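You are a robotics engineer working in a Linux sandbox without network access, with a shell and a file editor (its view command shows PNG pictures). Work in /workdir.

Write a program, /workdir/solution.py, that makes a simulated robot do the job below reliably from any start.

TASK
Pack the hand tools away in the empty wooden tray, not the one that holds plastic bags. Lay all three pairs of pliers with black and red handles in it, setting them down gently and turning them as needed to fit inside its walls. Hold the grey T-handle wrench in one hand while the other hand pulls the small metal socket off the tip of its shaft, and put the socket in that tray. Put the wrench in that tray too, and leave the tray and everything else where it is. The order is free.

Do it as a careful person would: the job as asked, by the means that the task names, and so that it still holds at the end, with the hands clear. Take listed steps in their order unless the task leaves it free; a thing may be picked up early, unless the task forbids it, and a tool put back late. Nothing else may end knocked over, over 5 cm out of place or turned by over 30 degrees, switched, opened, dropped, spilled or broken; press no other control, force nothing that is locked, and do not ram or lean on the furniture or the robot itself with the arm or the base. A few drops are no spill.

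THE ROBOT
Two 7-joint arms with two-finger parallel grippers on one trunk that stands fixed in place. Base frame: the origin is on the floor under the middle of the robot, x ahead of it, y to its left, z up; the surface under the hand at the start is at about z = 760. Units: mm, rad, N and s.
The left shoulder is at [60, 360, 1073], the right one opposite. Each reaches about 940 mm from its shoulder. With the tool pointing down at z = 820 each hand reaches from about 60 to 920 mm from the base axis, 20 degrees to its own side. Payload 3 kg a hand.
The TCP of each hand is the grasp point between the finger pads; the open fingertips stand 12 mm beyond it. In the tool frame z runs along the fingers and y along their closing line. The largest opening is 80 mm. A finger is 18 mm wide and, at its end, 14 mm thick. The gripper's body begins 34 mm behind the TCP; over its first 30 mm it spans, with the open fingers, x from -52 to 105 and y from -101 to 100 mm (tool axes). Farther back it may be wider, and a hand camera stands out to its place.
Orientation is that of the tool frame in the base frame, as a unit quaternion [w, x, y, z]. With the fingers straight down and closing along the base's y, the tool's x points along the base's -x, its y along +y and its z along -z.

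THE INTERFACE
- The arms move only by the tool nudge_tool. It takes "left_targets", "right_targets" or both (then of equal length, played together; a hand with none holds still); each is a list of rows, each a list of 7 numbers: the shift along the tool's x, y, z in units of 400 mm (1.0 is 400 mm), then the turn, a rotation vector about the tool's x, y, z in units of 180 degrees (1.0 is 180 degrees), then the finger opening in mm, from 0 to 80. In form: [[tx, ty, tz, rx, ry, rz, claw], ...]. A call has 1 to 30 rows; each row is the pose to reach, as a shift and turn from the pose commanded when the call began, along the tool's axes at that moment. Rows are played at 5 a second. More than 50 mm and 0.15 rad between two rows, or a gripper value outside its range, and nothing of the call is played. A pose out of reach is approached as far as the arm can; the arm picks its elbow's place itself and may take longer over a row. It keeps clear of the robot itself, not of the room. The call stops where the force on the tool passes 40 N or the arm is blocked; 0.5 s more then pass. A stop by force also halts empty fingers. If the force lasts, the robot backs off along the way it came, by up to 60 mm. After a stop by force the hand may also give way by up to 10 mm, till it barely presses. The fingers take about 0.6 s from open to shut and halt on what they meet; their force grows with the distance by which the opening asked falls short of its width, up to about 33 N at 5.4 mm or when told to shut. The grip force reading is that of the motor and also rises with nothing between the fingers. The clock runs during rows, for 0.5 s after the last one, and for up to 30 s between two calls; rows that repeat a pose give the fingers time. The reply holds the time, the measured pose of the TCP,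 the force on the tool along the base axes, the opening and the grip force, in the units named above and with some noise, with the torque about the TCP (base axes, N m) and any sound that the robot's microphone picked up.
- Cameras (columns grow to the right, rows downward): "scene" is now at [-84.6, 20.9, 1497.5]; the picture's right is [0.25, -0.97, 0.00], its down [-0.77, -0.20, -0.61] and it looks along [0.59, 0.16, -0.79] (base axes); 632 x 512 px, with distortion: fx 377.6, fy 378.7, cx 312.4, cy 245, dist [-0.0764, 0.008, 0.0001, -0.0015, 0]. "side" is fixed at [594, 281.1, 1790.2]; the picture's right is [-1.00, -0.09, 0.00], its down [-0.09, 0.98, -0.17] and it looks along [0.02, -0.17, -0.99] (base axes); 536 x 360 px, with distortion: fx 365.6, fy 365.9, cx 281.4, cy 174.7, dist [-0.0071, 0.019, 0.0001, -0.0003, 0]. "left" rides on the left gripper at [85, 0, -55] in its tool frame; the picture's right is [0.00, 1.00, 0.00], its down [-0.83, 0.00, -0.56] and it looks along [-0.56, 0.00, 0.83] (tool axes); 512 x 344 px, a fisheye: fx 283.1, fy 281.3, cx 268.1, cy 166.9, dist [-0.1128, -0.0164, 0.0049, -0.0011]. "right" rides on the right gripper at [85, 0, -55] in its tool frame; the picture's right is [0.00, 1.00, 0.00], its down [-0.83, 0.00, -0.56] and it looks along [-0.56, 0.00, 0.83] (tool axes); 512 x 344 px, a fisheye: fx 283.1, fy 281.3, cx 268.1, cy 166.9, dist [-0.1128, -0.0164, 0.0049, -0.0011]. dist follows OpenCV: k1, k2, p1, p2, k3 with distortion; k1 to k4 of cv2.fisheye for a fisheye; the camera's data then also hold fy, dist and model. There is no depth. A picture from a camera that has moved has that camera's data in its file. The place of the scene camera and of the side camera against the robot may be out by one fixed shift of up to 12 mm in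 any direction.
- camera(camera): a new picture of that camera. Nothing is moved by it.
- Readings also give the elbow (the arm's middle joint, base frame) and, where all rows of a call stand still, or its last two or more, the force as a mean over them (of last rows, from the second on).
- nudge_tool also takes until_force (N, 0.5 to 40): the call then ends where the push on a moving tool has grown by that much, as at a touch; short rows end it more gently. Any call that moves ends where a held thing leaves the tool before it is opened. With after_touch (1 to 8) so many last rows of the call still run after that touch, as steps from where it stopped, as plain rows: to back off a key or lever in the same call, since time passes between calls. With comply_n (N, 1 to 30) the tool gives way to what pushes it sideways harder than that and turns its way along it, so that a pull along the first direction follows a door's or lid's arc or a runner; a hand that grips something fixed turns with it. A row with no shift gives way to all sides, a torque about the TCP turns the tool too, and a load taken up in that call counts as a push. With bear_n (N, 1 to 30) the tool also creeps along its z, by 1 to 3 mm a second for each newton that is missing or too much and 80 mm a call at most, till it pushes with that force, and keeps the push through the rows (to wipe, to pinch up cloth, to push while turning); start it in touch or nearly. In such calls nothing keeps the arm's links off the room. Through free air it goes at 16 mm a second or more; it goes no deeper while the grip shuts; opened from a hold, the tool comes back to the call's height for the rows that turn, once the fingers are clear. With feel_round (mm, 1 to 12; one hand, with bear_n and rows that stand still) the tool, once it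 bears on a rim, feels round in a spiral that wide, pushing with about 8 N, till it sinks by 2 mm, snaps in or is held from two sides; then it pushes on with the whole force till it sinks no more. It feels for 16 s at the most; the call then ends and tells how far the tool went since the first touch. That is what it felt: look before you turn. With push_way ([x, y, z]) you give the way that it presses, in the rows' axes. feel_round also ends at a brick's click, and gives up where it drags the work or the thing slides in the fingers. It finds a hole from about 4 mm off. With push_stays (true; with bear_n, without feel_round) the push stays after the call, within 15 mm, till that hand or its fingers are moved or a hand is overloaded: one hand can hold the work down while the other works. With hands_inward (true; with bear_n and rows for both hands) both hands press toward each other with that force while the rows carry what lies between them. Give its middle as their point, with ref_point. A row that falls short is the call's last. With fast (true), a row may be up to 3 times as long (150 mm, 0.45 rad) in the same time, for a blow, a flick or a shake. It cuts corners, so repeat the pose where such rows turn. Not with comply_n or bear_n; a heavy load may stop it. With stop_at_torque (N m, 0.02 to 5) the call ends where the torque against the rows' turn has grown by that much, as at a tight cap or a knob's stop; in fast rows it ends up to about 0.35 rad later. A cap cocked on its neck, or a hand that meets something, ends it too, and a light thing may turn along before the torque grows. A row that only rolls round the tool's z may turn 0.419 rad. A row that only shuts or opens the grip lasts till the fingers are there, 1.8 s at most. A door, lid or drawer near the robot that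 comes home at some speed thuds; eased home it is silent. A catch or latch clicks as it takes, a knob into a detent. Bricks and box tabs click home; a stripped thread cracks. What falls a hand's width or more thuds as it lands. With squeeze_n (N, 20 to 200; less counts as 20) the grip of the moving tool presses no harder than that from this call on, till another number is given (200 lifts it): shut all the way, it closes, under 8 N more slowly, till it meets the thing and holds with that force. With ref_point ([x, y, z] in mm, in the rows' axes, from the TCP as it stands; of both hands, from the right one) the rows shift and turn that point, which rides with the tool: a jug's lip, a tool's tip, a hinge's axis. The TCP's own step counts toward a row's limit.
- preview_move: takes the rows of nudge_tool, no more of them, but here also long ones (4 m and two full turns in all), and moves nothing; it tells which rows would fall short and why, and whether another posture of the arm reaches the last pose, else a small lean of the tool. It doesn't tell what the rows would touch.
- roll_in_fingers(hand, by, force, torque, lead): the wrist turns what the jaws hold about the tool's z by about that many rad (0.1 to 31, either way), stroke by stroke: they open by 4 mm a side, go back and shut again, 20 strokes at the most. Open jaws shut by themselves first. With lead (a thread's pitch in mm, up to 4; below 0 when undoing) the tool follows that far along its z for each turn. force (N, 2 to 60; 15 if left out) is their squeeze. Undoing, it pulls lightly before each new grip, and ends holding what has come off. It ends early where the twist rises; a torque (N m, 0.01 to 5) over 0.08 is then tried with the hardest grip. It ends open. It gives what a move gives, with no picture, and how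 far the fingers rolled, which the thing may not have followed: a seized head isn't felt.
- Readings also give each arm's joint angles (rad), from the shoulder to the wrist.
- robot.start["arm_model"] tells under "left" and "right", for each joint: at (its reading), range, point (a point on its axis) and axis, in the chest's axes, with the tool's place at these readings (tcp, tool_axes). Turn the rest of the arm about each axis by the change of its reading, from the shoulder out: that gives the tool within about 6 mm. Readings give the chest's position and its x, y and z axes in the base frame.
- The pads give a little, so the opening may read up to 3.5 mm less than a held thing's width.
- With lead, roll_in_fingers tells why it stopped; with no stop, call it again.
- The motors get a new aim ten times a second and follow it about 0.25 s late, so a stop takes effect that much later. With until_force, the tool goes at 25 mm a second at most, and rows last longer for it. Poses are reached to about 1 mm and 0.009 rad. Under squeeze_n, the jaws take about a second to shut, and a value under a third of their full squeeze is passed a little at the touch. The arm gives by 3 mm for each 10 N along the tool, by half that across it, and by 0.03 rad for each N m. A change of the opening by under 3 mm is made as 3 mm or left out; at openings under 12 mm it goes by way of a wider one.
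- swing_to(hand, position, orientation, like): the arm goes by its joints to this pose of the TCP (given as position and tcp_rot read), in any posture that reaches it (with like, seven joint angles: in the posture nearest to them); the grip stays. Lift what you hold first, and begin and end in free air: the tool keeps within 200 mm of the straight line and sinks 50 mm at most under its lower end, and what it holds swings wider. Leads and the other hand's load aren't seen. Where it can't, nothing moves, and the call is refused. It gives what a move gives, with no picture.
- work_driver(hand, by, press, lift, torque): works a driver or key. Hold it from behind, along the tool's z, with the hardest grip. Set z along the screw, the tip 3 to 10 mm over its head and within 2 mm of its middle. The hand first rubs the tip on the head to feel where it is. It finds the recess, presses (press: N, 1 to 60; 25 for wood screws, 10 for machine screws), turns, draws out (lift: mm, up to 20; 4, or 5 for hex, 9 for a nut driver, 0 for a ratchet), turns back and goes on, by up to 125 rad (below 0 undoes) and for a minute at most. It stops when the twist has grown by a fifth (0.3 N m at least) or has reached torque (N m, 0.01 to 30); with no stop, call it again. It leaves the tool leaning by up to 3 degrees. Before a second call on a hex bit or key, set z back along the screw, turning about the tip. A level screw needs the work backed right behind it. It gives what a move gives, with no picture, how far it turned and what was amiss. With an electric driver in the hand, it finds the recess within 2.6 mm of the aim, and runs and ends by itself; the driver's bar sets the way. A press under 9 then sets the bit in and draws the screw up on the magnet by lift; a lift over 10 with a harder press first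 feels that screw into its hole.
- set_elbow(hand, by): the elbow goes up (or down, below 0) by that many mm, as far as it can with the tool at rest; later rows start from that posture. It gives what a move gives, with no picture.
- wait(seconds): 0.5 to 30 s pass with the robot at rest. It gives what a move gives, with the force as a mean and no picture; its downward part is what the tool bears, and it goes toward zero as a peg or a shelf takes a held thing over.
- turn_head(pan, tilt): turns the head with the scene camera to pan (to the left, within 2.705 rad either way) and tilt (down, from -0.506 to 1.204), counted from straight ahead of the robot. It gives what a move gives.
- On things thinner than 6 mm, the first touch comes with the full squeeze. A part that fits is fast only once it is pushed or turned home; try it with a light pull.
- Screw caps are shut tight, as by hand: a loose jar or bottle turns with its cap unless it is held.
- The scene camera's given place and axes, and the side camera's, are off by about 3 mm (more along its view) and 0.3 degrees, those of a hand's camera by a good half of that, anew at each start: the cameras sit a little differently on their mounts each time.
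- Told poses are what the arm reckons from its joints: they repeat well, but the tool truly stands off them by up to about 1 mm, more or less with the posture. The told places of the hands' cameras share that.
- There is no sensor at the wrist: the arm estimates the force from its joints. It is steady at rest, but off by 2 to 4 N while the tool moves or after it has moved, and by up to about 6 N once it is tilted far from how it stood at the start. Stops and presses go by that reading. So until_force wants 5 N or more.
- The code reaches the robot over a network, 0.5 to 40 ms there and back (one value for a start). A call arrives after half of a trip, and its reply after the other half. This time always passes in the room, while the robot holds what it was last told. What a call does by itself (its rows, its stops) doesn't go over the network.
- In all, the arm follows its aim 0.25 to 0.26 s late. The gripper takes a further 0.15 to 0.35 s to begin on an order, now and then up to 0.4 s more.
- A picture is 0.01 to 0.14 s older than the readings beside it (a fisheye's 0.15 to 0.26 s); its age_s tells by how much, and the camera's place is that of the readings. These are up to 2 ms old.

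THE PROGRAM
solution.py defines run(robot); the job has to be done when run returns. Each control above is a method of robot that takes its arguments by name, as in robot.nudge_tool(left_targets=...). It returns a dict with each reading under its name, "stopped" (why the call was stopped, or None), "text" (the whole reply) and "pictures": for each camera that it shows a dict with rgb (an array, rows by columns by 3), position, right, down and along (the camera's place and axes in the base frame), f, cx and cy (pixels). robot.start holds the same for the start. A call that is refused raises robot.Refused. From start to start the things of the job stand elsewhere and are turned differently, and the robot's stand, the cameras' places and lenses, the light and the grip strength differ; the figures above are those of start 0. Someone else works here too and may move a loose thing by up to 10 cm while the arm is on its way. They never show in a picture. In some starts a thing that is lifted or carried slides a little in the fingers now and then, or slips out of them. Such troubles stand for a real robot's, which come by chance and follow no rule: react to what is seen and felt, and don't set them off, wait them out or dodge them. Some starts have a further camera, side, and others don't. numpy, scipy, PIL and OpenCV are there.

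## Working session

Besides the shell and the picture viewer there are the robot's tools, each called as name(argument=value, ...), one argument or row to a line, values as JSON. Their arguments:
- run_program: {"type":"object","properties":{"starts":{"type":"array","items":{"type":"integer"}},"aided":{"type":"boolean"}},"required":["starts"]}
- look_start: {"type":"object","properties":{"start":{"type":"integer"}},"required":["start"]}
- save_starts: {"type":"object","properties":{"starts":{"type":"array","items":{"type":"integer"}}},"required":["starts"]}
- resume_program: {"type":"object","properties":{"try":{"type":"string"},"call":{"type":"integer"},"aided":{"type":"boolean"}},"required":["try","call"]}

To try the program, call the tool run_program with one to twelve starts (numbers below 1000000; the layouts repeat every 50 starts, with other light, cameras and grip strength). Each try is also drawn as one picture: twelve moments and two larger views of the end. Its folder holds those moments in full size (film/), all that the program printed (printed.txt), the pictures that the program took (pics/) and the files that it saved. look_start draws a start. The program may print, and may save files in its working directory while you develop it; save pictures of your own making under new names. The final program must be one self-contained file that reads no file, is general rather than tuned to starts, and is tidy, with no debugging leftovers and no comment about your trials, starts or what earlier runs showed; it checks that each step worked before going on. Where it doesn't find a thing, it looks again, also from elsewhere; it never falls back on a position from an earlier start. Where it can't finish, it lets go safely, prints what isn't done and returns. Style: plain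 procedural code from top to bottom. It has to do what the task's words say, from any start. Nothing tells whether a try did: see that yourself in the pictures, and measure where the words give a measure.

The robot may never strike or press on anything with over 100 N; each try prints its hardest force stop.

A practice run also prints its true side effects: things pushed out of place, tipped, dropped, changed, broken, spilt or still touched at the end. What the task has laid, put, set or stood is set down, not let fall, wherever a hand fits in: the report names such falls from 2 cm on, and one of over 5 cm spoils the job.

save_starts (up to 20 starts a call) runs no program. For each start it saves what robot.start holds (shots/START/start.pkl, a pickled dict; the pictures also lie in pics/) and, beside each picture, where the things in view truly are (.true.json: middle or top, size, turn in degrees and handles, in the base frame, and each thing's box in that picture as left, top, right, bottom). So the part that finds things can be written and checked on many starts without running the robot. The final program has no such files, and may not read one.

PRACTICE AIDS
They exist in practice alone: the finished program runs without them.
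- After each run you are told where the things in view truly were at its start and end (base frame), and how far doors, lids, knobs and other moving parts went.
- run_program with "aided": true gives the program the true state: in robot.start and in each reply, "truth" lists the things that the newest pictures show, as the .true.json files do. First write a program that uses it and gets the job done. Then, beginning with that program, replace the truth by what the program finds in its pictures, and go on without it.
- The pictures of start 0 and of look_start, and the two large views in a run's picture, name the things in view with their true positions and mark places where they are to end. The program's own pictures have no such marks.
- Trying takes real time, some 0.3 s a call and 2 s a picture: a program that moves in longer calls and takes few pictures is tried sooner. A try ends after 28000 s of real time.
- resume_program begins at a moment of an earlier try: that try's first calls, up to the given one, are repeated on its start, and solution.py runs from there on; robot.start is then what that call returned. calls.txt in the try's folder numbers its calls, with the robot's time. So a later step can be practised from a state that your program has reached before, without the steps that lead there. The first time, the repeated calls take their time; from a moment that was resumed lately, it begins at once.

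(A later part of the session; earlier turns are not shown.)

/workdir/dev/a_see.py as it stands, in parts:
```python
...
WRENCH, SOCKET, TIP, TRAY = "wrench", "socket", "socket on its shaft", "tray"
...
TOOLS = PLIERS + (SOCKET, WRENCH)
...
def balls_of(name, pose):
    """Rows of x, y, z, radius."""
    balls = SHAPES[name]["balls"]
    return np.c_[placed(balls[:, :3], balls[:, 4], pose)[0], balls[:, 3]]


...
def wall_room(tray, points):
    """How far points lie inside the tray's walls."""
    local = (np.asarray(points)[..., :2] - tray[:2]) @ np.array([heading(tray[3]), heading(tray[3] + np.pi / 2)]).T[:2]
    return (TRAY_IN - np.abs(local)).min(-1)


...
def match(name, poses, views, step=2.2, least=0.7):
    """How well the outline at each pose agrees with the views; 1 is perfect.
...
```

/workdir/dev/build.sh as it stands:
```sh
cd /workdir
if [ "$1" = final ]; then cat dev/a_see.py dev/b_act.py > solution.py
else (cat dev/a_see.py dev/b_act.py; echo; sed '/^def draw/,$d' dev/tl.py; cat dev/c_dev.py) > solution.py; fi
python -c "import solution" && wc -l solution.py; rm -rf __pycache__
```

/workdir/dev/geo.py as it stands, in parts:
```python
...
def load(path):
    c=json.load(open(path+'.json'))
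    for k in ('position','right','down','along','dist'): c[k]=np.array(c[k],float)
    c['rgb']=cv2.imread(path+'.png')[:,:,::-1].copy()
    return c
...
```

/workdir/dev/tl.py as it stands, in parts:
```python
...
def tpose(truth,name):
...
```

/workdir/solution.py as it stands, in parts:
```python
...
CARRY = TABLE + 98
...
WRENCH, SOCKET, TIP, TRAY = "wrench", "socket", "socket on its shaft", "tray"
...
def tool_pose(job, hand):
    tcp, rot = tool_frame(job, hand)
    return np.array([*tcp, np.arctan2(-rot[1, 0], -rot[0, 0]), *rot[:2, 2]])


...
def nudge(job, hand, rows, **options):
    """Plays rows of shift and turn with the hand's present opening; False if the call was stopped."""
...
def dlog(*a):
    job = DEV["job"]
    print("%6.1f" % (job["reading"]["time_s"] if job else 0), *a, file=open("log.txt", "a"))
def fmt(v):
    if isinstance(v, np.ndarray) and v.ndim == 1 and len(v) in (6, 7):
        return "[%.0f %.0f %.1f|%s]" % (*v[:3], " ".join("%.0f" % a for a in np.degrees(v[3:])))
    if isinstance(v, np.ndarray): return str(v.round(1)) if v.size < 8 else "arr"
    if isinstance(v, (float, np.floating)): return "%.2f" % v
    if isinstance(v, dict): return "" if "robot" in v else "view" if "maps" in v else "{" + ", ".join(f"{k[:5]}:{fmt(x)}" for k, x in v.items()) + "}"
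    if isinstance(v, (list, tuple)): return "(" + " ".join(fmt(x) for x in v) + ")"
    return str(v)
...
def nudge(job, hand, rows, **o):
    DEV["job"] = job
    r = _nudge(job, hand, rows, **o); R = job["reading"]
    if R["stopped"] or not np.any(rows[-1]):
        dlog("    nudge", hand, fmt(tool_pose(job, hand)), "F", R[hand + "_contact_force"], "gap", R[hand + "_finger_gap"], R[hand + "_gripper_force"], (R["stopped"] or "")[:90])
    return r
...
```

run_program(
  starts=[19,3,9,10,12,13,40,41],
  aided=true,
)

```text
start 19: the program ran to its end; ended at 406 s after 236 calls; force stops 0; side effects: none; picture: runs/013_start19/film.png
truly, at the start (base frame, mm): long-nose pliers middle [744.0, -90.0, 782.0], turned -5.0 degrees; large wooden tray top [709.0, 246.0, 764.0], turned 154.0 degrees; flat-nose pliers middle [745.0, -79.0, 767.0], turned 0.0 degrees; small end pliers middle [707.0, -124.0, 767.0], turned 11.0 degrees; t-handle wrench middle [661.0, -17.0, 772.0], turned -80.0 degrees; large wooden tray middle [709.0, 246.0, 785.0], turned 154.0 degrees; buffing pad middle [510.0, 230.0, 775.0], turned -80.0 degrees; electric guitar middle [485.0, -507.0, 812.0], turned -118.0 degrees; neck volume shaft middle [416.0, -207.0, 815.0], turned to 0.0 degrees (shut 0.0, open 300.0); small end pliers handle middle [698.0, -112.0, 767.0], turned to 0.0 degrees (shut 0.0, open 32.0); pickup switch middle [396.0, -234.0, 821.0], turned to -0.0 degrees (shut -20.0, open 20.0); bridge volume shaft middle [413.0, -168.0, 813.0], turned to 0.0 degrees (shut 0.0, open 300.0); long-nose pliers handle middle [727.0, -63.0, 782.0], turned to -0.0 degrees (shut 0.0, open 32.0); fretboard balm tin lid middle [510.0, 120.0, 780.0], turned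 -90.0 degrees; steel rule middle [729.0, -354.0, 760.0], turned -117.0 degrees; drill direction switch middle [847.0, -480.0, 928.0], slid to -4.0 (shut -4.0, open 4.0)
truly, at the end (base frame, mm): long-nose pliers middle [665.0, 150.0, 771.0], turned -11.0 degrees; large wooden tray top [709.0, 246.0, 764.0], turned 154.0 degrees; flat-nose pliers middle [696.0, 270.0, 771.0], turned 49.0 degrees; small end pliers middle [720.0, 210.0, 771.0], turned -146.0 degrees; t-handle wrench middle [731.0, 283.0, 774.0], turned -27.0 degrees; large wooden tray middle [709.0, 246.0, 785.0], turned 154.0 degrees; parts box lid middle [410.0, -620.0, 805.0], turned to -0.0 degrees (shut 0.0, open 170.0); parts box clip middle [366.0, -579.0, 782.0], turned to -0.0 degrees (shut 0.0, open 80.0); parts box middle [408.0, -618.0, 773.0], turned -133.0 degrees; electric guitar middle [485.0, -507.0, 812.0], turned -118.0 degrees; pickup switch middle [396.0, -234.0, 821.0], turned to -0.0 degrees (shut -20.0, open 20.0); neck tone shaft middle [374.0, -209.0, 815.0], turned to 0.0 degrees (shut 0.0, open 300.0); neck volume shaft middle [416.0, -207.0, 815.0], turned to 0.0 degrees (shut 0.0, open 300.0); wax tin lid middle [390.0, 220.0, 780.0], turned -90.0 degrees; wax tin middle [390.0, 220.0, 771.0], turned -90.0 degrees; buffing pad middle [510.0, 230.0, 775.0], turned -80.0 degrees
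truly, parts that move: neck volume shaft turns from 0 (shut) to 300 (open) degrees: 0 at the start, 0 to 0 on the way, 0 at the end; small end pliers handle turns from 0 (shut) to 32 (open) degrees: 0 at the start, 0 to 0 on the way, 0 at the end; pickup switch turns from -20 (shut) to 20 (open) degrees: -0 at the start, -0 to -0 on the way, -0 at the end; bridge volume shaft turns from 0 (shut) to 300 (open) degrees: 0 at the start, 0 to 0 on the way, 0 at the end; long-nose pliers handle turns from 0 (shut) to 32 (open) degrees: -0 at the start, -0 to -0 on the way, -0 at the end; drill direction switch slides from -4 (shut) to 4 (open) mm: -4 at the start, -4 to -4 on the way, -4 at the end; bridge tone shaft turns from 0 (shut) to 300 (open) degrees: 0 at the start, 0 to 0 on the way, 0 at the end; neck tone shaft turns from 0 (shut) to 300 (open) degrees: 0 at the start, 0 to 0 on the way, 0 at the end
All tools are in the tray.

start 3: the program ran to its end; ended at 286 s after 162 calls; force stops 0; side effects: none; picture: runs/013_start3/film.png
truly, at the start (base frame, mm): long-nose pliers middle [644.0, -90.0, 782.0], turned -5.0 degrees; large wooden tray top [632.0, 186.0, 764.0], turned -84.0 degrees; flat-nose pliers middle [645.0, -79.0, 767.0], turned 0.0 degrees; small end pliers middle [607.0, -124.0, 767.0], turned 11.0 degrees; t-handle wrench middle [561.0, -17.0, 772.0], turned -80.0 degrees; large wooden tray middle [632.0, 186.0, 785.0], turned -84.0 degrees; small end pliers handle middle [598.0, -112.0, 767.0], turned to 0.0 degrees (shut 0.0, open 32.0); long-nose pliers handle middle [627.0, -63.0, 782.0], turned to -0.0 degrees (shut 0.0, open 32.0); buffing pad middle [410.0, 230.0, 775.0], turned -80.0 degrees; empty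 plastic bag middle [703.0, -167.0, 764.0], its own corners [[737.0, -63.0, 766.0], [613.0, -224.0, 766.0], [676.0, -270.0, 760.0], [795.0, -118.0, 769.0]], 91% lying open; fretboard balm tin lid middle [410.0, 120.0, 780.0], turned -90.0 degrees; flat-nose pliers handle middle [628.0, -59.0, 767.0], turned to 0.0 degrees (shut 0.0, open 32.0); drill direction switch middle [747.0, -480.0, 928.0], slid to -4.0 (shut -4.0, open 4.0); fretboard balm tin middle [410.0, 120.0, 771.0], turned -90.0 degrees; rag middle [705.0, -309.0, 769.0], its own corners [[725.0, -338.0, 774.0], [653.0, -274.0, 773.0], [719.0, -368.0, 782.0], [770.0, -289.0, 761.0]], 40% lying open; bottle cap middle [861.0, -399.0, 864.0], turned -90.0 degrees
truly, at the end (base frame, mm): long-nose pliers middle [708.0, 189.0, 771.0], turned -115.0 degrees; large wooden tray top [632.0, 186.0, 764.0], turned -84.0 degrees; flat-nose pliers middle [610.0, 214.0, 771.0], turned -160.0 degrees; small end pliers middle [639.0, 144.0, 771.0], turned 35.0 degrees; t-handle wrench middle [587.0, 172.0, 774.0], turned 96.0 degrees; large wooden tray middle [632.0, 186.0, 785.0], turned -84.0 degrees; parts box lid middle [310.0, -620.0, 805.0], turned to -0.0 degrees (shut 0.0, open 170.0); parts box clip middle [266.0, -579.0, 782.0], turned to -0.0 degrees (shut 0.0, open 80.0); electric guitar middle [385.0, -507.0, 812.0], turned -118.0 degrees; parts box middle [308.0, -618.0, 773.0], turned -133.0 degrees; pickup switch middle [296.0, -234.0, 821.0], turned to -0.0 degrees (shut -20.0, open 20.0); neck volume shaft middle [316.0, -207.0, 815.0], turned to 0.0 degrees (shut 0.0, open 300.0); buffing pad middle [410.0, 230.0, 775.0], turned -80.0 degrees; neck tone shaft middle [274.0, -209.0, 815.0],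 turned to 0.0 degrees (shut 0.0, open 300.0); wax tin lid middle [290.0, 220.0, 780.0], turned -90.0 degrees; wax tin middle [290.0, 220.0, 771.0], turned -90.0 degrees
truly, parts that move: small end pliers handle turns from 0 (shut) to 32 (open) degrees: 0 at the start, 0 to 0 on the way, 0 at the end; long-nose pliers handle turns from 0 (shut) to 32 (open) degrees: -0 at the start, -0 to -0 on the way, 0 at the end; flat-nose pliers handle turns from 0 (shut) to 32 (open) degrees: 0 at the start, 0 to 0 on the way, 0 at the end; drill direction switch slides from -4 (shut) to 4 (open) mm: -4 at the start, -4 to -4 on the way, -4 at the end; neck volume shaft turns from 0 (shut) to 300 (open) degrees: 0 at the start, 0 to 0 on the way, 0 at the end; bridge volume shaft turns from 0 (shut) to 300 (open) degrees: 0 at the start, 0 to 0 on the way, 0 at the end; parts box lid turns from 0 (shut) to 170 (open) degrees: -0 at the start, -0 to -0 on the way, -0 at the end; parts box clip turns from 0 (shut) to 80 (open) degrees: -0 at the start, -0 to -0 on the way, -0 at the end
All tools are in the tray.

start 9: the program ran to its end; ended at 396 s after 226 calls; force stops 0; side effects: none; picture: runs/013_start9/film.png
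truly, at the start (base frame, mm): long-nose pliers middle [694.0, -140.0, 782.0], turned -5.0 degrees; large wooden tray top [748.0, 265.0, 764.0], turned 134.0 degrees; flat-nose pliers middle [695.0, -129.0, 767.0], turned 0.0 degrees; small end pliers middle [657.0, -174.0, 767.0], turned 11.0 degrees; t-handle wrench middle [611.0, -67.0, 772.0], turned -80.0 degrees; large wooden tray middle [748.0, 265.0, 785.0], turned 134.0 degrees; buffing pad middle [460.0, 180.0, 775.0], turned -80.0 degrees; wax tin lid middle [340.0, 170.0, 780.0], turned -90.0 degrees; fretboard balm tin lid middle [460.0, 70.0, 780.0], turned -90.0 degrees; wax tin middle [340.0, 170.0, 771.0], turned -90.0 degrees; fretboard balm tin middle [460.0, 70.0, 771.0], turned -90.0 degrees; long-nose pliers handle middle [677.0, -113.0, 782.0], turned to -0.0 degrees (shut 0.0, open 32.0); small end pliers handle middle [648.0, -162.0, 767.0], turned to 0.0 degrees (shut 0.0, open 32.0); waxing pad middle [330.0, 70.0, 775.0], turned -80.0 degrees; flat-nose pliers handle middle [678.0, -109.0, 767.0], turned to 0.0 degrees (shut 0.0, open 32.0); nut socket middle [501.0, -88.0, 769.0], turned -80.0 degrees
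truly, at the end (base frame, mm): long-nose pliers middle [712.0, 187.0, 771.0], turned 43.0 degrees; large wooden tray top [748.0, 265.0, 764.0], turned 134.0 degrees; flat-nose pliers middle [712.0, 249.0, 771.0], turned 28.0 degrees; small end pliers middle [799.0, 280.0, 771.0], turned -47.0 degrees; t-handle wrench middle [763.0, 321.0, 774.0], turned -61.0 degrees; large wooden tray middle [748.0, 265.0, 785.0], turned 134.0 degrees; electric guitar middle [435.0, -557.0, 812.0], turned -118.0 degrees; pickup switch middle [346.0, -284.0, 821.0], turned to -0.0 degrees (shut -20.0, open 20.0); parts box lid middle [360.0, -670.0, 805.0], turned to -0.0 degrees (shut 0.0, open 170.0); parts box clip middle [316.0, -629.0, 782.0], turned to -0.0 degrees (shut 0.0, open 80.0); neck volume shaft middle [366.0, -257.0, 815.0], turned to 0.0 degrees (shut 0.0, open 300.0); neck tone shaft middle [324.0, -259.0, 815.0], turned to 0.0 degrees (shut 0.0, open 300.0); parts box middle [358.0, -668.0, 773.0], turned -133.0 degrees; bridge volume shaft middle [363.0, -218.0, 813.0], turned to 0.0 degrees (shut 0.0, open 300.0); bridge tone shaft middle [322.0, -217.0, 813.0], turned to 0.0 degrees (shut 0.0, open 300.0); wax tin lid middle [340.0, 170.0, 780.0], turned -90.0 degrees
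truly, parts that move: long-nose pliers handle turns from 0 (shut) to 32 (open) degrees: -0 at the start, -0 to -0 on the way, 0 at the end; small end pliers handle turns from 0 (shut) to 32 (open) degrees: 0 at the start, 0 to 0 on the way, 0 at the end; flat-nose pliers handle turns from 0 (shut) to 32 (open) degrees: 0 at the start, 0 to 0.1 on the way, 0.1 at the end; bridge volume shaft turns from 0 (shut) to 300 (open) degrees: 0 at the start, 0 to 0 on the way, 0 at the end; neck volume shaft turns from 0 (shut) to 300 (open) degrees: 0 at the start, 0 to 0 on the way, 0 at the end; pickup switch turns from -20 (shut) to 20 (open) degrees: -0 at the start, -0 to -0 on the way, -0 at the end; bridge tone shaft turns from 0 (shut) to 300 (open) degrees: 0 at the start, 0 to 0 on the way, 0 at the end; parts box lid turns from 0 (shut) to 170 (open) degrees: -0 at the start, -0 to -0 on the way, -0 at the end
All tools are in the tray.

start 10: the program ran to its end; ended at 284 s after 166 calls; force stops 0; side effects: none; picture: runs/013_start10/film.png
truly, at the start (base frame, mm): long-nose pliers middle [644.0, -140.0, 782.0], turned -5.0 degrees; large wooden tray top [690.0, 137.0, 764.0], turned -76.0 degrees; flat-nose pliers middle [645.0, -129.0, 767.0], turned 0.0 degrees; small end pliers middle [607.0, -174.0, 767.0], turned 11.0 degrees; t-handle wrench middle [561.0, -67.0, 772.0], turned -80.0 degrees; large wooden tray middle [690.0, 137.0, 785.0], turned -76.0 degrees; long-nose pliers handle middle [627.0, -113.0, 782.0], turned to -0.0 degrees (shut 0.0, open 32.0); small end pliers handle middle [598.0, -162.0, 767.0], turned to 0.0 degrees (shut 0.0, open 32.0); flat-nose pliers handle middle [628.0, -109.0, 767.0],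 turned to 0.0 degrees (shut 0.0, open 32.0); empty plastic bag middle [703.0, -217.0, 764.0], its own corners [[737.0, -113.0, 766.0], [613.0, -274.0, 766.0], [676.0, -320.0, 760.0], [795.0, -168.0, 769.0]], 91% lying open; rag middle [705.0, -359.0, 769.0], its own corners [[725.0, -388.0, 774.0], [653.0, -324.0, 773.0], [719.0, -418.0, 782.0], [770.0, -339.0, 761.0]], 40% lying open; nut socket middle [451.0, -88.0, 769.0], turned -80.0 degrees; electric guitar middle [385.0, -557.0, 812.0], turned -118.0 degrees; drill direction switch middle [747.0, -530.0, 928.0], slid to -4.0 (shut -4.0, open 4.0); steel rule middle [629.0, -404.0, 760.0], turned -117.0 degrees; neck volume shaft middle [316.0, -257.0, 815.0], turned to 0.0 degrees (shut 0.0, open 300.0)
truly, at the end (base frame, mm): long-nose pliers middle [589.0, 108.0, 771.0], turned -61.0 degrees; large wooden tray top [690.0, 137.0, 764.0], turned -76.0 degrees; flat-nose pliers middle [683.0, 116.0, 771.0], turned 178.0 degrees; small end pliers middle [705.0, 171.0, 771.0], turned -16.0 degrees; t-handle wrench middle [727.0, 146.0, 774.0], turned -77.0 degrees; large wooden tray middle [690.0, 137.0, 785.0], turned -76.0 degrees; electric guitar middle [385.0, -557.0, 812.0], turned -118.0 degrees; pickup switch middle [296.0, -284.0, 821.0], turned to -0.0 degrees (shut -20.0, open 20.0); parts box lid middle [310.0, -670.0, 805.0], turned to -0.0 degrees (shut 0.0, open 170.0); parts box clip middle [266.0, -629.0, 782.0], turned to -0.0 degrees (shut 0.0, open 80.0); neck volume shaft middle [316.0, -257.0, 815.0], turned to 0.0 degrees (shut 0.0, open 300.0); neck tone shaft middle [274.0, -259.0, 815.0], turned to 0.0 degrees (shut 0.0, open 300.0); parts box middle [308.0, -668.0, 773.0], turned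 -133.0 degrees; bridge volume shaft middle [313.0, -218.0, 813.0], turned to 0.0 degrees (shut 0.0, open 300.0); bridge tone shaft middle [272.0, -217.0, 813.0], turned to 0.0 degrees (shut 0.0, open 300.0); steel rule middle [629.0, -404.0, 760.0], turned -117.0 degrees
truly, parts that move: long-nose pliers handle turns from 0 (shut) to 32 (open) degrees: -0 at the start, -0 to -0 on the way, 0 at the end; small end pliers handle turns from 0 (shut) to 32 (open) degrees: 0 at the start, 0 to 0 on the way, 0 at the end; flat-nose pliers handle turns from 0 (shut) to 32 (open) degrees: 0 at the start, 0 to 0 on the way, 0 at the end; drill direction switch slides from -4 (shut) to 4 (open) mm: -4 at the start, -4 to -4 on the way, -4 at the end; neck volume shaft turns from 0 (shut) to 300 (open) degrees: 0 at the start, 0 to 0 on the way, 0 at the end; bridge volume shaft turns from 0 (shut) to 300 (open) degrees: 0 at the start, 0 to 0 on the way, 0 at the end; parts box lid turns from 0 (shut) to 170 (open) degrees: -0 at the start, -0 to -0 on the way, -0 at the end; pickup switch turns from -20 (shut) to 20 (open) degrees: -0 at the start, -0 to -0 on the way, -0 at the end
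All tools are in the tray.

start 12: the program ran to its end; ended at 316 s after 189 calls; force stops 0; side effects: none; picture: runs/013_start12/film.png
truly, at the start (base frame, mm): long-nose pliers middle [694.0, -90.0, 782.0], turned -5.0 degrees; large wooden tray top [714.0, 270.0, 764.0], turned 134.0 degrees; flat-nose pliers middle [695.0, -79.0, 767.0], turned 0.0 degrees; small end pliers middle [657.0, -124.0, 767.0], turned 11.0 degrees; t-handle wrench middle [611.0, -17.0, 772.0], turned -80.0 degrees; large wooden tray middle [714.0, 270.0, 785.0], turned 134.0 degrees; neck volume shaft middle [366.0, -207.0, 815.0], turned to 0.0 degrees (shut 0.0, open 300.0); bridge volume shaft middle [363.0, -168.0, 813.0], turned to 0.0 degrees (shut 0.0, open 300.0); pickup switch middle [346.0, -234.0, 821.0], turned to -0.0 degrees (shut -20.0, open 20.0); electric guitar middle [435.0, -507.0, 812.0], turned -118.0 degrees; neck tone shaft middle [324.0, -209.0, 815.0], turned to 0.0 degrees (shut 0.0, open 300.0); bridge tone shaft middle [322.0, -167.0, 813.0], turned to 0.0 degrees (shut 0.0, open 300.0); nut socket middle [501.0, -38.0, 769.0], turned -80.0 degrees; small end pliers handle middle [648.0, -112.0, 767.0], turned to 0.0 degrees (shut 0.0, open 32.0); long-nose pliers handle middle [677.0, -63.0, 782.0], turned to -0.0 degrees (shut 0.0, open 32.0); flat-nose pliers handle middle [678.0, -59.0, 767.0], turned to 0.0 degrees (shut 0.0, open 32.0)
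truly, at the end (base frame, mm): long-nose pliers middle [771.0, 327.0, 771.0], turned -46.0 degrees; large wooden tray top [714.0, 270.0, 764.0], turned 134.0 degrees; flat-nose pliers middle [699.0, 282.0, 771.0], turned 29.0 degrees; small end pliers middle [711.0, 227.0, 771.0], turned -166.0 degrees; t-handle wrench middle [683.0, 235.0, 774.0], turned 134.0 degrees; large wooden tray middle [714.0, 270.0, 785.0], turned 134.0 degrees; parts box lid middle [360.0, -620.0, 805.0], turned to -0.0 degrees (shut 0.0, open 170.0); parts box clip middle [316.0, -579.0, 782.0], turned to -0.0 degrees (shut 0.0, open 80.0); parts box middle [358.0, -618.0, 773.0], turned -133.0 degrees; electric guitar middle [435.0, -507.0, 812.0], turned -118.0 degrees; pickup switch middle [346.0, -234.0, 821.0], turned to -0.0 degrees (shut -20.0, open 20.0); neck volume shaft middle [366.0, -207.0, 815.0], turned to 0.0 degrees (shut 0.0, open 300.0); neck tone shaft middle [324.0, -209.0, 815.0], turned to 0.0 degrees (shut 0.0, open 300.0); wax tin lid middle [340.0, 220.0, 780.0], turned -90.0 degrees; buffing pad middle [460.0, 230.0, 775.0], turned -80.0 degrees; wax tin middle [340.0, 220.0, 771.0], turned -90.0 degrees
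truly, parts that move: neck volume shaft turns from 0 (shut) to 300 (open) degrees: 0 at the start, 0 to 0 on the way, 0 at the end; bridge volume shaft turns from 0 (shut) to 300 (open) degrees: 0 at the start, 0 to 0 on the way, 0 at the end; pickup switch turns from -20 (shut) to 20 (open) degrees: -0 at the start, -0 to -0 on the way, -0 at the end; neck tone shaft turns from 0 (shut) to 300 (open) degrees: 0 at the start, 0 to 0 on the way, 0 at the end; bridge tone shaft turns from 0 (shut) to 300 (open) degrees: 0 at the start, 0 to 0 on the way, 0 at the end; small end pliers handle turns from 0 (shut) to 32 (open) degrees: 0 at the start, 0 to 0 on the way, 0 at the end; long-nose pliers handle turns from 0 (shut) to 32 (open) degrees: -0 at the start, -0 to -0 on the way, 0 at the end; flat-nose pliers handle turns from 0 (shut) to 32 (open) degrees: 0 at the start, 0 to 0 on the way, 0 at the end
The long-nose pliers slipped out of the left hand.
The flat-nose pliers slipped out of the left hand.
All tools are in the tray.

start 13: the program ran to its end; ended at 268 s after 160 calls; force stops 0; side effects: none; picture: runs/013_start13/film.png
truly, at the start (base frame, mm): long-nose pliers middle [644.0, -140.0, 782.0], turned -5.0 degrees; large wooden tray top [675.0, 157.0, 764.0], turned 64.0 degrees; flat-nose pliers middle [645.0, -129.0, 767.0], turned 0.0 degrees; small end pliers middle [607.0, -174.0, 767.0], turned 11.0 degrees; t-handle wrench middle [561.0, -67.0, 772.0], turned -80.0 degrees; large wooden tray middle [675.0, 157.0, 785.0], turned 64.0 degrees; bridge volume shaft middle [313.0, -218.0, 813.0], turned to 0.0 degrees (shut 0.0, open 300.0); nut socket middle [451.0, -88.0, 769.0], turned -80.0 degrees; long-nose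 pliers handle middle [627.0, -113.0, 782.0], turned to -0.0 degrees (shut 0.0, open 32.0); small end pliers handle middle [598.0, -162.0, 767.0], turned to 0.0 degrees (shut 0.0, open 32.0); neck volume shaft middle [316.0, -257.0, 815.0], turned to 0.0 degrees (shut 0.0, open 300.0); buffing pad middle [410.0, 180.0, 775.0], turned -80.0 degrees; pickup switch middle [296.0, -284.0, 821.0], turned to -0.0 degrees (shut -20.0, open 20.0); flat-nose pliers handle middle [628.0, -109.0, 767.0], turned to 0.0 degrees (shut 0.0, open 32.0); bridge tone shaft middle [272.0, -217.0, 813.0], turned to 0.0 degrees (shut 0.0, open 300.0); electric guitar middle [385.0, -557.0, 812.0], turned -118.0 degrees
truly, at the end (base frame, mm): long-nose pliers middle [585.0, 200.0, 771.0], turned -131.0 degrees; large wooden tray top [675.0, 157.0, 764.0], turned 64.0 degrees; flat-nose pliers middle [657.0, 126.0, 771.0], turned -11.0 degrees; small end pliers middle [691.0, 183.0, 771.0], turned -56.0 degrees; t-handle wrench middle [721.0, 135.0, 774.0], turned -117.0 degrees; large wooden tray middle [675.0, 157.0, 785.0], turned 64.0 degrees; electric guitar middle [385.0, -557.0, 812.0], turned -118.0 degrees; pickup switch middle [296.0, -284.0, 821.0], turned to -0.0 degrees (shut -20.0, open 20.0); parts box lid middle [310.0, -670.0, 805.0], turned to -0.0 degrees (shut 0.0, open 170.0); parts box clip middle [266.0, -629.0, 782.0], turned to -0.0 degrees (shut 0.0, open 80.0); neck volume shaft middle [316.0, -257.0, 815.0], turned to 0.0 degrees (shut 0.0, open 300.0); neck tone shaft middle [274.0, -259.0, 815.0], turned to 0.0 degrees (shut 0.0, open 300.0); parts box middle [308.0, -668.0, 773.0], turned -133.0 degrees; bridge volume shaft middle [313.0, -218.0, 813.0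], turned to 0.0 degrees (shut 0.0, open 300.0); bridge tone shaft middle [272.0, -217.0, 813.0], turned to 0.0 degrees (shut 0.0, open 300.0); steel rule middle [629.0, -404.0, 760.0], turned -117.0 degrees
truly, parts that move: bridge volume shaft turns from 0 (shut) to 300 (open) degrees: 0 at the start, 0 to 0 on the way, 0 at the end; long-nose pliers handle turns from 0 (shut) to 32 (open) degrees: -0 at the start, -0 to 0.1 on the way, 0.1 at the end; small end pliers handle turns from 0 (shut) to 32 (open) degrees: 0 at the start, 0 to 0 on the way, 0 at the end; neck volume shaft turns from 0 (shut) to 300 (open) degrees: 0 at the start, 0 to 0 on the way, 0 at the end; pickup switch turns from -20 (shut) to 20 (open) degrees: -0 at the start, -0 to -0 on the way, -0 at the end; flat-nose pliers handle turns from 0 (shut) to 32 (open) degrees: 0 at the start, 0 to 0 on the way, 0 at the end; bridge tone shaft turns from 0 (shut) to 300 (open) degrees: 0 at the start, 0 to 0 on the way, 0 at the end; parts box lid turns from 0 (shut) to 170 (open) degrees: -0 at the start, -0 to -0 on the way, -0 at the end
All tools are in the tray.

start 40: the program ran to its end; ended at 288 s after 164 calls; force stops 0; side effects: none; picture: runs/013_start40/film.png
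truly, at the start (base frame, mm): long-nose pliers middle [694.0, -90.0, 782.0], turned -5.0 degrees; large wooden tray top [803.0, 273.0, 764.0], turned 91.0 degrees; flat-nose pliers middle [695.0, -79.0, 767.0], turned 0.0 degrees; small end pliers middle [657.0, -124.0, 767.0], turned 11.0 degrees; t-handle wrench middle [611.0, -17.0, 772.0], turned -80.0 degrees; large wooden tray middle [803.0, 273.0, 785.0], turned 91.0 degrees; buffing pad middle [460.0, 230.0, 775.0], turned -80.0 degrees; fretboard balm tin lid middle [460.0, 120.0, 780.0], turned -90.0 degrees; wax tin lid middle [340.0, 220.0, 780.0], turned -90.0 degrees; fretboard balm tin middle [460.0, 120.0, 771.0], turned -90.0 degrees; wax tin middle [340.0, 220.0, 771.0], turned -90.0 degrees; waxing pad middle [330.0, 120.0, 775.0], turned -80.0 degrees; electric guitar middle [435.0, -507.0, 812.0], turned -118.0 degrees; neck volume shaft middle [366.0, -207.0, 815.0], turned to 0.0 degrees (shut 0.0, open 300.0); bridge volume shaft middle [363.0, -168.0, 813.0], turned to 0.0 degrees (shut 0.0, open 300.0); small end pliers handle middle [648.0, -112.0, 767.0], turned to 0.0 degrees (shut 0.0, open 32.0)
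truly, at the end (base frame, mm): long-nose pliers middle [873.0, 276.0, 771.0], turned -135.0 degrees; large wooden tray top [803.0, 273.0, 764.0], turned 91.0 degrees; flat-nose pliers middle [796.0, 308.0, 771.0], turned -163.0 degrees; small end pliers middle [765.0, 239.0, 771.0], turned 17.0 degrees; t-handle wrench middle [753.0, 271.0, 774.0], turned 91.0 degrees; large wooden tray middle [803.0, 273.0, 785.0], turned 91.0 degrees; parts box lid middle [360.0, -620.0, 805.0], turned to -0.0 degrees (shut 0.0, open 170.0); parts box clip middle [316.0, -579.0, 782.0], turned to -0.0 degrees (shut 0.0, open 80.0); parts box middle [358.0, -617.0, 773.0], turned -133.0 degrees; electric guitar middle [435.0, -507.0, 812.0], turned -118.0 degrees; pickup switch middle [346.0, -234.0, 821.0], turned to -0.0 degrees (shut -20.0, open 20.0); neck volume shaft middle [366.0, -207.0, 815.0], turned to 0.0 degrees (shut 0.0, open 300.0); neck tone shaft middle [324.0, -209.0, 815.0], turned to 0.0 degrees (shut 0.0, open 300.0); wax tin lid middle [340.0, 220.0, 780.0], turned -90.0 degrees; buffing pad middle [460.0, 230.0, 775.0], turned -80.0 degrees; wax tin middle [340.0, 220.0, 771.0], turned -90.0 degrees
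truly, parts that move: neck volume shaft turns from 0 (shut) to 300 (open) degrees: 0 at the start, 0 to 0 on the way, 0 at the end; bridge volume shaft turns from 0 (shut) to 300 (open) degrees: 0 at the start, 0 to 0 on the way, 0 at the end; small end pliers handle turns from 0 (shut) to 32 (open) degrees: 0 at the start, 0 to 0 on the way, 0 at the end; pickup switch turns from -20 (shut) to 20 (open) degrees: -0 at the start, -0 to -0 on the way, -0 at the end; long-nose pliers handle turns from 0 (shut) to 32 (open) degrees: -0 at the start, -0 to 0.2 on the way, 0 at the end; neck tone shaft turns from 0 (shut) to 300 (open) degrees: 0 at the start, 0 to 0 on the way, 0 at the end; flat-nose pliers handle turns from 0 (shut) to 32 (open) degrees: 0 at the start, 0 to 0 on the way, 0 at the end; bridge tone shaft turns from 0 (shut) to 300 (open) degrees: 0 at the start, 0 to 0 on the way, 0 at the end
All tools are in the tray.

start 41: the program ran to its end; ended at 412 s after 228 calls; force stops 0; side effects: none; picture: runs/013_start41/film.png
truly, at the start (base frame, mm): long-nose pliers middle [694.0, -140.0, 782.0], turned -5.0 degrees; large wooden tray top [765.0, 140.0, 764.0], turned -97.0 degrees; flat-nose pliers middle [695.0, -129.0, 767.0], turned 0.0 degrees; small end pliers middle [657.0, -174.0, 767.0], turned 11.0 degrees; t-handle wrench middle [611.0, -67.0, 772.0], turned -80.0 degrees; large wooden tray middle [765.0, 140.0, 785.0], turned -97.0 degrees; small end pliers handle middle [648.0, -162.0, 767.0], turned to 0.0 degrees (shut 0.0, open 32.0); long-nose pliers handle middle [677.0, -113.0, 782.0], turned to -0.0 degrees (shut 0.0, open 32.0); electric guitar middle [435.0, -557.0, 812.0], turned -118.0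 degrees; neck volume shaft middle [366.0, -257.0, 815.0], turned to 0.0 degrees (shut 0.0, open 300.0); bridge volume shaft middle [363.0, -218.0, 813.0], turned to 0.0 degrees (shut 0.0, open 300.0); flat-nose pliers handle middle [678.0, -109.0, 767.0], turned to 0.0 degrees (shut 0.0, open 32.0); nut socket middle [501.0, -88.0, 769.0], turned -80.0 degrees; pickup switch middle [346.0, -284.0, 821.0], turned to -0.0 degrees (shut -20.0, open 20.0); empty plastic bag middle [753.0, -217.0, 764.0], its own corners [[787.0, -113.0, 766.0], [663.0, -274.0, 766.0], [726.0, -320.0, 760.0], [845.0, -168.0, 769.0]], 91% lying open; buffing pad middle [460.0, 180.0, 775.0], turned -80.0 degrees
truly, at the end (base frame, mm): long-nose pliers middle [834.0, 126.0, 771.0], turned -172.0 degrees; large wooden tray top [765.0, 140.0, 764.0], turned -97.0 degrees; flat-nose pliers middle [789.0, 168.0, 771.0], turned -172.0 degrees; small end pliers middle [717.0, 178.0, 771.0], turned -157.0 degrees; t-handle wrench middle [711.0, 138.0, 774.0], turned 83.0 degrees; large wooden tray middle [765.0, 140.0, 785.0], turned -97.0 degrees; electric guitar middle [435.0, -557.0, 812.0], turned -118.0 degrees; pickup switch middle [346.0, -284.0, 821.0], turned to -0.0 degrees (shut -20.0, open 20.0); parts box lid middle [360.0, -670.0, 805.0], turned to -0.0 degrees (shut 0.0, open 170.0); parts box clip middle [316.0, -629.0, 782.0], turned to -0.0 degrees (shut 0.0, open 80.0); neck volume shaft middle [366.0, -257.0, 815.0], turned to 0.0 degrees (shut 0.0, open 300.0); neck tone shaft middle [324.0, -259.0, 815.0], turned to 0.0 degrees (shut 0.0, open 300.0); parts box middle [358.0, -668.0, 773.0], turned -133.0 degrees; bridge volume shaft middle [363.0, -218.0, 813.0], turned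 to 0.0 degrees (shut 0.0, open 300.0); bridge tone shaft middle [322.0, -217.0, 813.0], turned to 0.0 degrees (shut 0.0, open 300.0); wax tin lid middle [340.0, 170.0, 780.0], turned -90.0 degrees
truly, parts that move: small end pliers handle turns from 0 (shut) to 32 (open) degrees: 0 at the start, 0 to 0 on the way, 0 at the end; long-nose pliers handle turns from 0 (shut) to 32 (open) degrees: -0 at the start, -0 to 0.1 on the way, 0 at the end; neck volume shaft turns from 0 (shut) to 300 (open) degrees: 0 at the start, 0 to 0 on the way, 0 at the end; bridge volume shaft turns from 0 (shut) to 300 (open) degrees: 0 at the start, 0 to 0 on the way, 0 at the end; flat-nose pliers handle turns from 0 (shut) to 32 (open) degrees: 0 at the start, 0 to 0 on the way, 0 at the end; pickup switch turns from -20 (shut) to 20 (open) degrees: -0 at the start, -0 to -0 on the way, -0 at the end; bridge tone shaft turns from 0 (shut) to 300 (open) degrees: 0 at the start, 0 to 0 on the way, 0 at the end; parts box clip turns from 0 (shut) to 80 (open) degrees: -0 at the start, -0 to -0 on the way, -0 at the end
All tools are in the tray.
```

```bash
cd /workdir && cat > dev/summ.py <<'EOF'
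# summ.py GLOB : one line a run (aided runs also show true end positions and true drop at release)
import sys,pickle,glob,re
exec(open('dev/a_see.py').read()); exec(open('dev/tl.py').read())
for d in sorted(glob.glob(sys.argv[1])):
    L=open(d+'/log.txt').read().split('\n'); P=pickle.load(open(d+'/pics.pkl','rb'))
    ctx=''; downs=[]
    for l in L:
        m=re.match(r' *[\d.]+ > (\w+)',l)
        if m: ctx=m[1]
        if 'feel_down' in l and ctx.startswith('lay'): downs.append(('T' if ctx=='lay_in_tray' else 't')+'%.0f'%(float(l.split('->')[1])-3))
    txt='\n'.join(L); out=[d[5:],'down',*downs,'| short',txt.count('SHORT'),'miss',txt.count('grasp -> False'),'trayF',txt.count('(view) -> False'),'surv',txt.count('> survey'),'slip',txt.count('left the tool'),'tb',txt.count('Traceback')]
    tr=sum([p[2] for p in P[-6:]],[]); t=tpose(tr,TRAY)
    if t is not None:
        out.append('| room')
        for n in TOOLS:
            p=tpose(tr,n) if n!=SOCKET else tpose(sum([p[2] for p in P[-14:]],[]),n)
            if p is None: out.append('?'); continue
            b=balls_of(n,p); out.append('%.0f/%.0f'%((wall_room(t,b)-b[:,3]).min(),p[2]))
    m=re.findall(r'fit socket \[\d+, \d+\].*err (\[.*?\])',txt); out+=['tip',*m[:1]]
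    print(*out)
EOF
python dev/summ.py 'runs/01[13]_*'
sh dev/build.sh final; cp solution.py dev/good_013.py; sh dev/build.sh
```

```text
011_start11 down t0 T-1 t0 T1 t-1 T-2 t-0 T9 T-2 | short 0 miss 0 trayF 0 surv 1 slip 2 tb 0 | room 24/770 13/771 25/769 22/773 13/775 tip [-1.3 2.2 6.5]
011_start19 down t1 T0 t0 T0 t0 T-0 t-0 t-0 t-1 t-1 t-0 t-0 t-0 t-1 T2 | short 81 miss 36 trayF 3 surv 1 slip 0 tb 0 | room 18/771 19/771 11/770 0/779 -2/779 tip [-5.1 10.3 19.2]
011_start20 down t0 T-0 t-0 T-1 t-0 T0 t-2 T5 T-1 | short 0 miss 0 trayF 0 surv 1 slip 0 tb 0 | room 10/771 11/771 7/771 58/772 21/775 tip [0.9 0.2 2.7]
011_start22 down t0 T-0 t-0 T-0 t-0 T0 t-1 T0 T1 | short 1 miss 1 trayF 4 surv 1 slip 0 tb 0 | room 9/771 6/771 32/771 15/773 -2/775 tip [-1.5 -0.9 -1.3]
011_start4 down T0 T0 T1 t-1 T3 T-1 | short 0 miss 0 trayF 0 surv 1 slip 0 tb 0 | room 12/771 16/771 10/771 15/772 8/775 tip [0.6 -1.1 3.0]
011_start5 down T0 T-0 T0 t-1 T5 T-1 | short 0 miss 0 trayF 0 surv 1 slip 0 tb 0 | room 12/771 12/771 10/771 18/772 10/775 tip [-2.0 0.4 3.6]
011_start6 down T-1 T-0 T-1 t-1 T3 T-0 | short 0 miss 0 trayF 0 surv 1 slip 0 tb 0 | room 17/771 11/771 6/771 12/772 11/775 tip [-1.0 2.4 2.3]
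011_start8 down T-0 T-0 T-0 t1 T2 T4 | short 0 miss 0 trayF 0 surv 1 slip 0 tb 0 | room 15/771 12/771 12/771 61/772 6/775 tip [-1.8 1.2 1.3]
013_start10 down T0 T-1 T2 t2 T4 T2 | short 0 miss 0 trayF 0 surv 1 slip 0 tb 0 | room 11/771 9/771 10/771 26/772 24/775 tip [0.6 0.5 4.7]
013_start12 down T-0 T0 T0 t2 T6 T6 | short 0 miss 0 trayF 0 surv 1 slip 2 tb 0 | room 14/771 10/771 10/771 16/772 16/775 tip [-0.5 2.9 4.1]
013_start13 down T1 T0 T-0 t2 T2 T1 | short 0 miss 0 trayF 0 surv 1 slip 0 tb 0 | room 14/771 8/771 8/771 18/772 12/775 tip [1.5 0.8 1.6]
013_start19 down t2 T2 t2 T2 t0 T-0 t2 T2 T-2 | short 0 miss 1 trayF 0 surv 1 slip 0 tb 0 | room 10/771 8/771 13/771 18/772 20/775 tip [-1.6 -0.5 -3.7]
013_start3 down T0 T0 T-0 t1 T6 T-2 | short 0 miss 0 trayF 0 surv 1 slip 0 tb 0 | room 12/771 15/771 5/771 10/773 16/775 tip [0.2 -0.7 4.2]
013_start40 down T5 T0 T-0 t-0 T5 T5 | short 0 miss 0 trayF 0 surv 1 slip 0 tb 0 | room 12/771 8/771 21/771 12/772 12/775 tip [0.6 1.2 5.1]
013_start41 down t2 T2 t2 T2 t-0 T0 t-1 T2 T5 | short 0 miss 0 trayF 0 surv 1 slip 0 tb 0 | room 14/771 14/771 15/771 10/772 9/775 tip [-1.1 1.0 0.2]
013_start9 down t-1 T0 t0 T-0 t-0 T-0 t-1 T3 T-0 | short 0 miss 0 trayF 0 surv 1 slip 0 tb 0 | room 12/771 14/771 15/771 20/772 9/775 tip [-0.3 -1.4 2.0]
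1143 solution.py
1248 solution.py
```

```bash
cd /workdir && cat > dev/d_inject.py <<'EOF'

# ======== practice only: lose things on purpose to exercise the recovery
INJ = {"done": set(), "rng": None}
_move2 = move
def drop(job, side):
    held = job["held"][side]; INJ["done"].add((held["name"], side))
    dlog("> DROP", side, held["name"], fmt(tool_pose(job, side)))
    job["robot"].nudge_tool(**{side + "_targets": [[0, 0, 0, 0, 0, 0, held["opening"] + 6]] * 2})
    job["reading"] = job["robot"].nudge_tool(**{side + "_targets": [[0, 0, 0, 0, 0, 0, 0]] * 3})
def move(job, hand, goal, step=35.0, **o):
    if INJ["rng"] is None: INJ["rng"] = np.random.default_rng(int(abs(sum(job["robot"].start["right_position"])) * 10) + SEED)
    rng, held = INJ["rng"], job["held"][hand]
    here = tool_pose(job, hand); far = np.linalg.norm(np.array(goal[:2]) - here[:2]) > 60
    if held and (held["name"], hand) not in INJ["done"] and goal[2] > CARRY - 6 and len(INJ["done"]) < 4:
        p = {SOCKET: 0.5, WRENCH: 0.3 if hand == "right" else 0.6}.get(held["name"], 0.25) * (1 if far else 0.3)
        if rng.random() < p:
            mid = np.array(goal, float); f = min(rng.uniform(0.2, 1.4), 1); mid[:3] = here[:3] + f * (mid[:3] - here[:3])
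            _move2(job, hand, mid, step, **o)
            if job["held"][hand]: drop(job, hand); nudge(job, hand, [np.zeros(6)])
            return False
    right = job["held"]["right"]
    if hand == "left" and right and right["name"] == WRENCH and not job["socket_off"] and (WRENCH, "right") not in INJ["done"] and rng.random() < 0.04:
        drop(job, "right")
    return _move2(job, hand, goal, step, **o)
EOF
sh dev/build.sh; (echo "SEED = 0"; cat dev/d_inject.py) >> solution.py
```

```text
1248 solution.py
```

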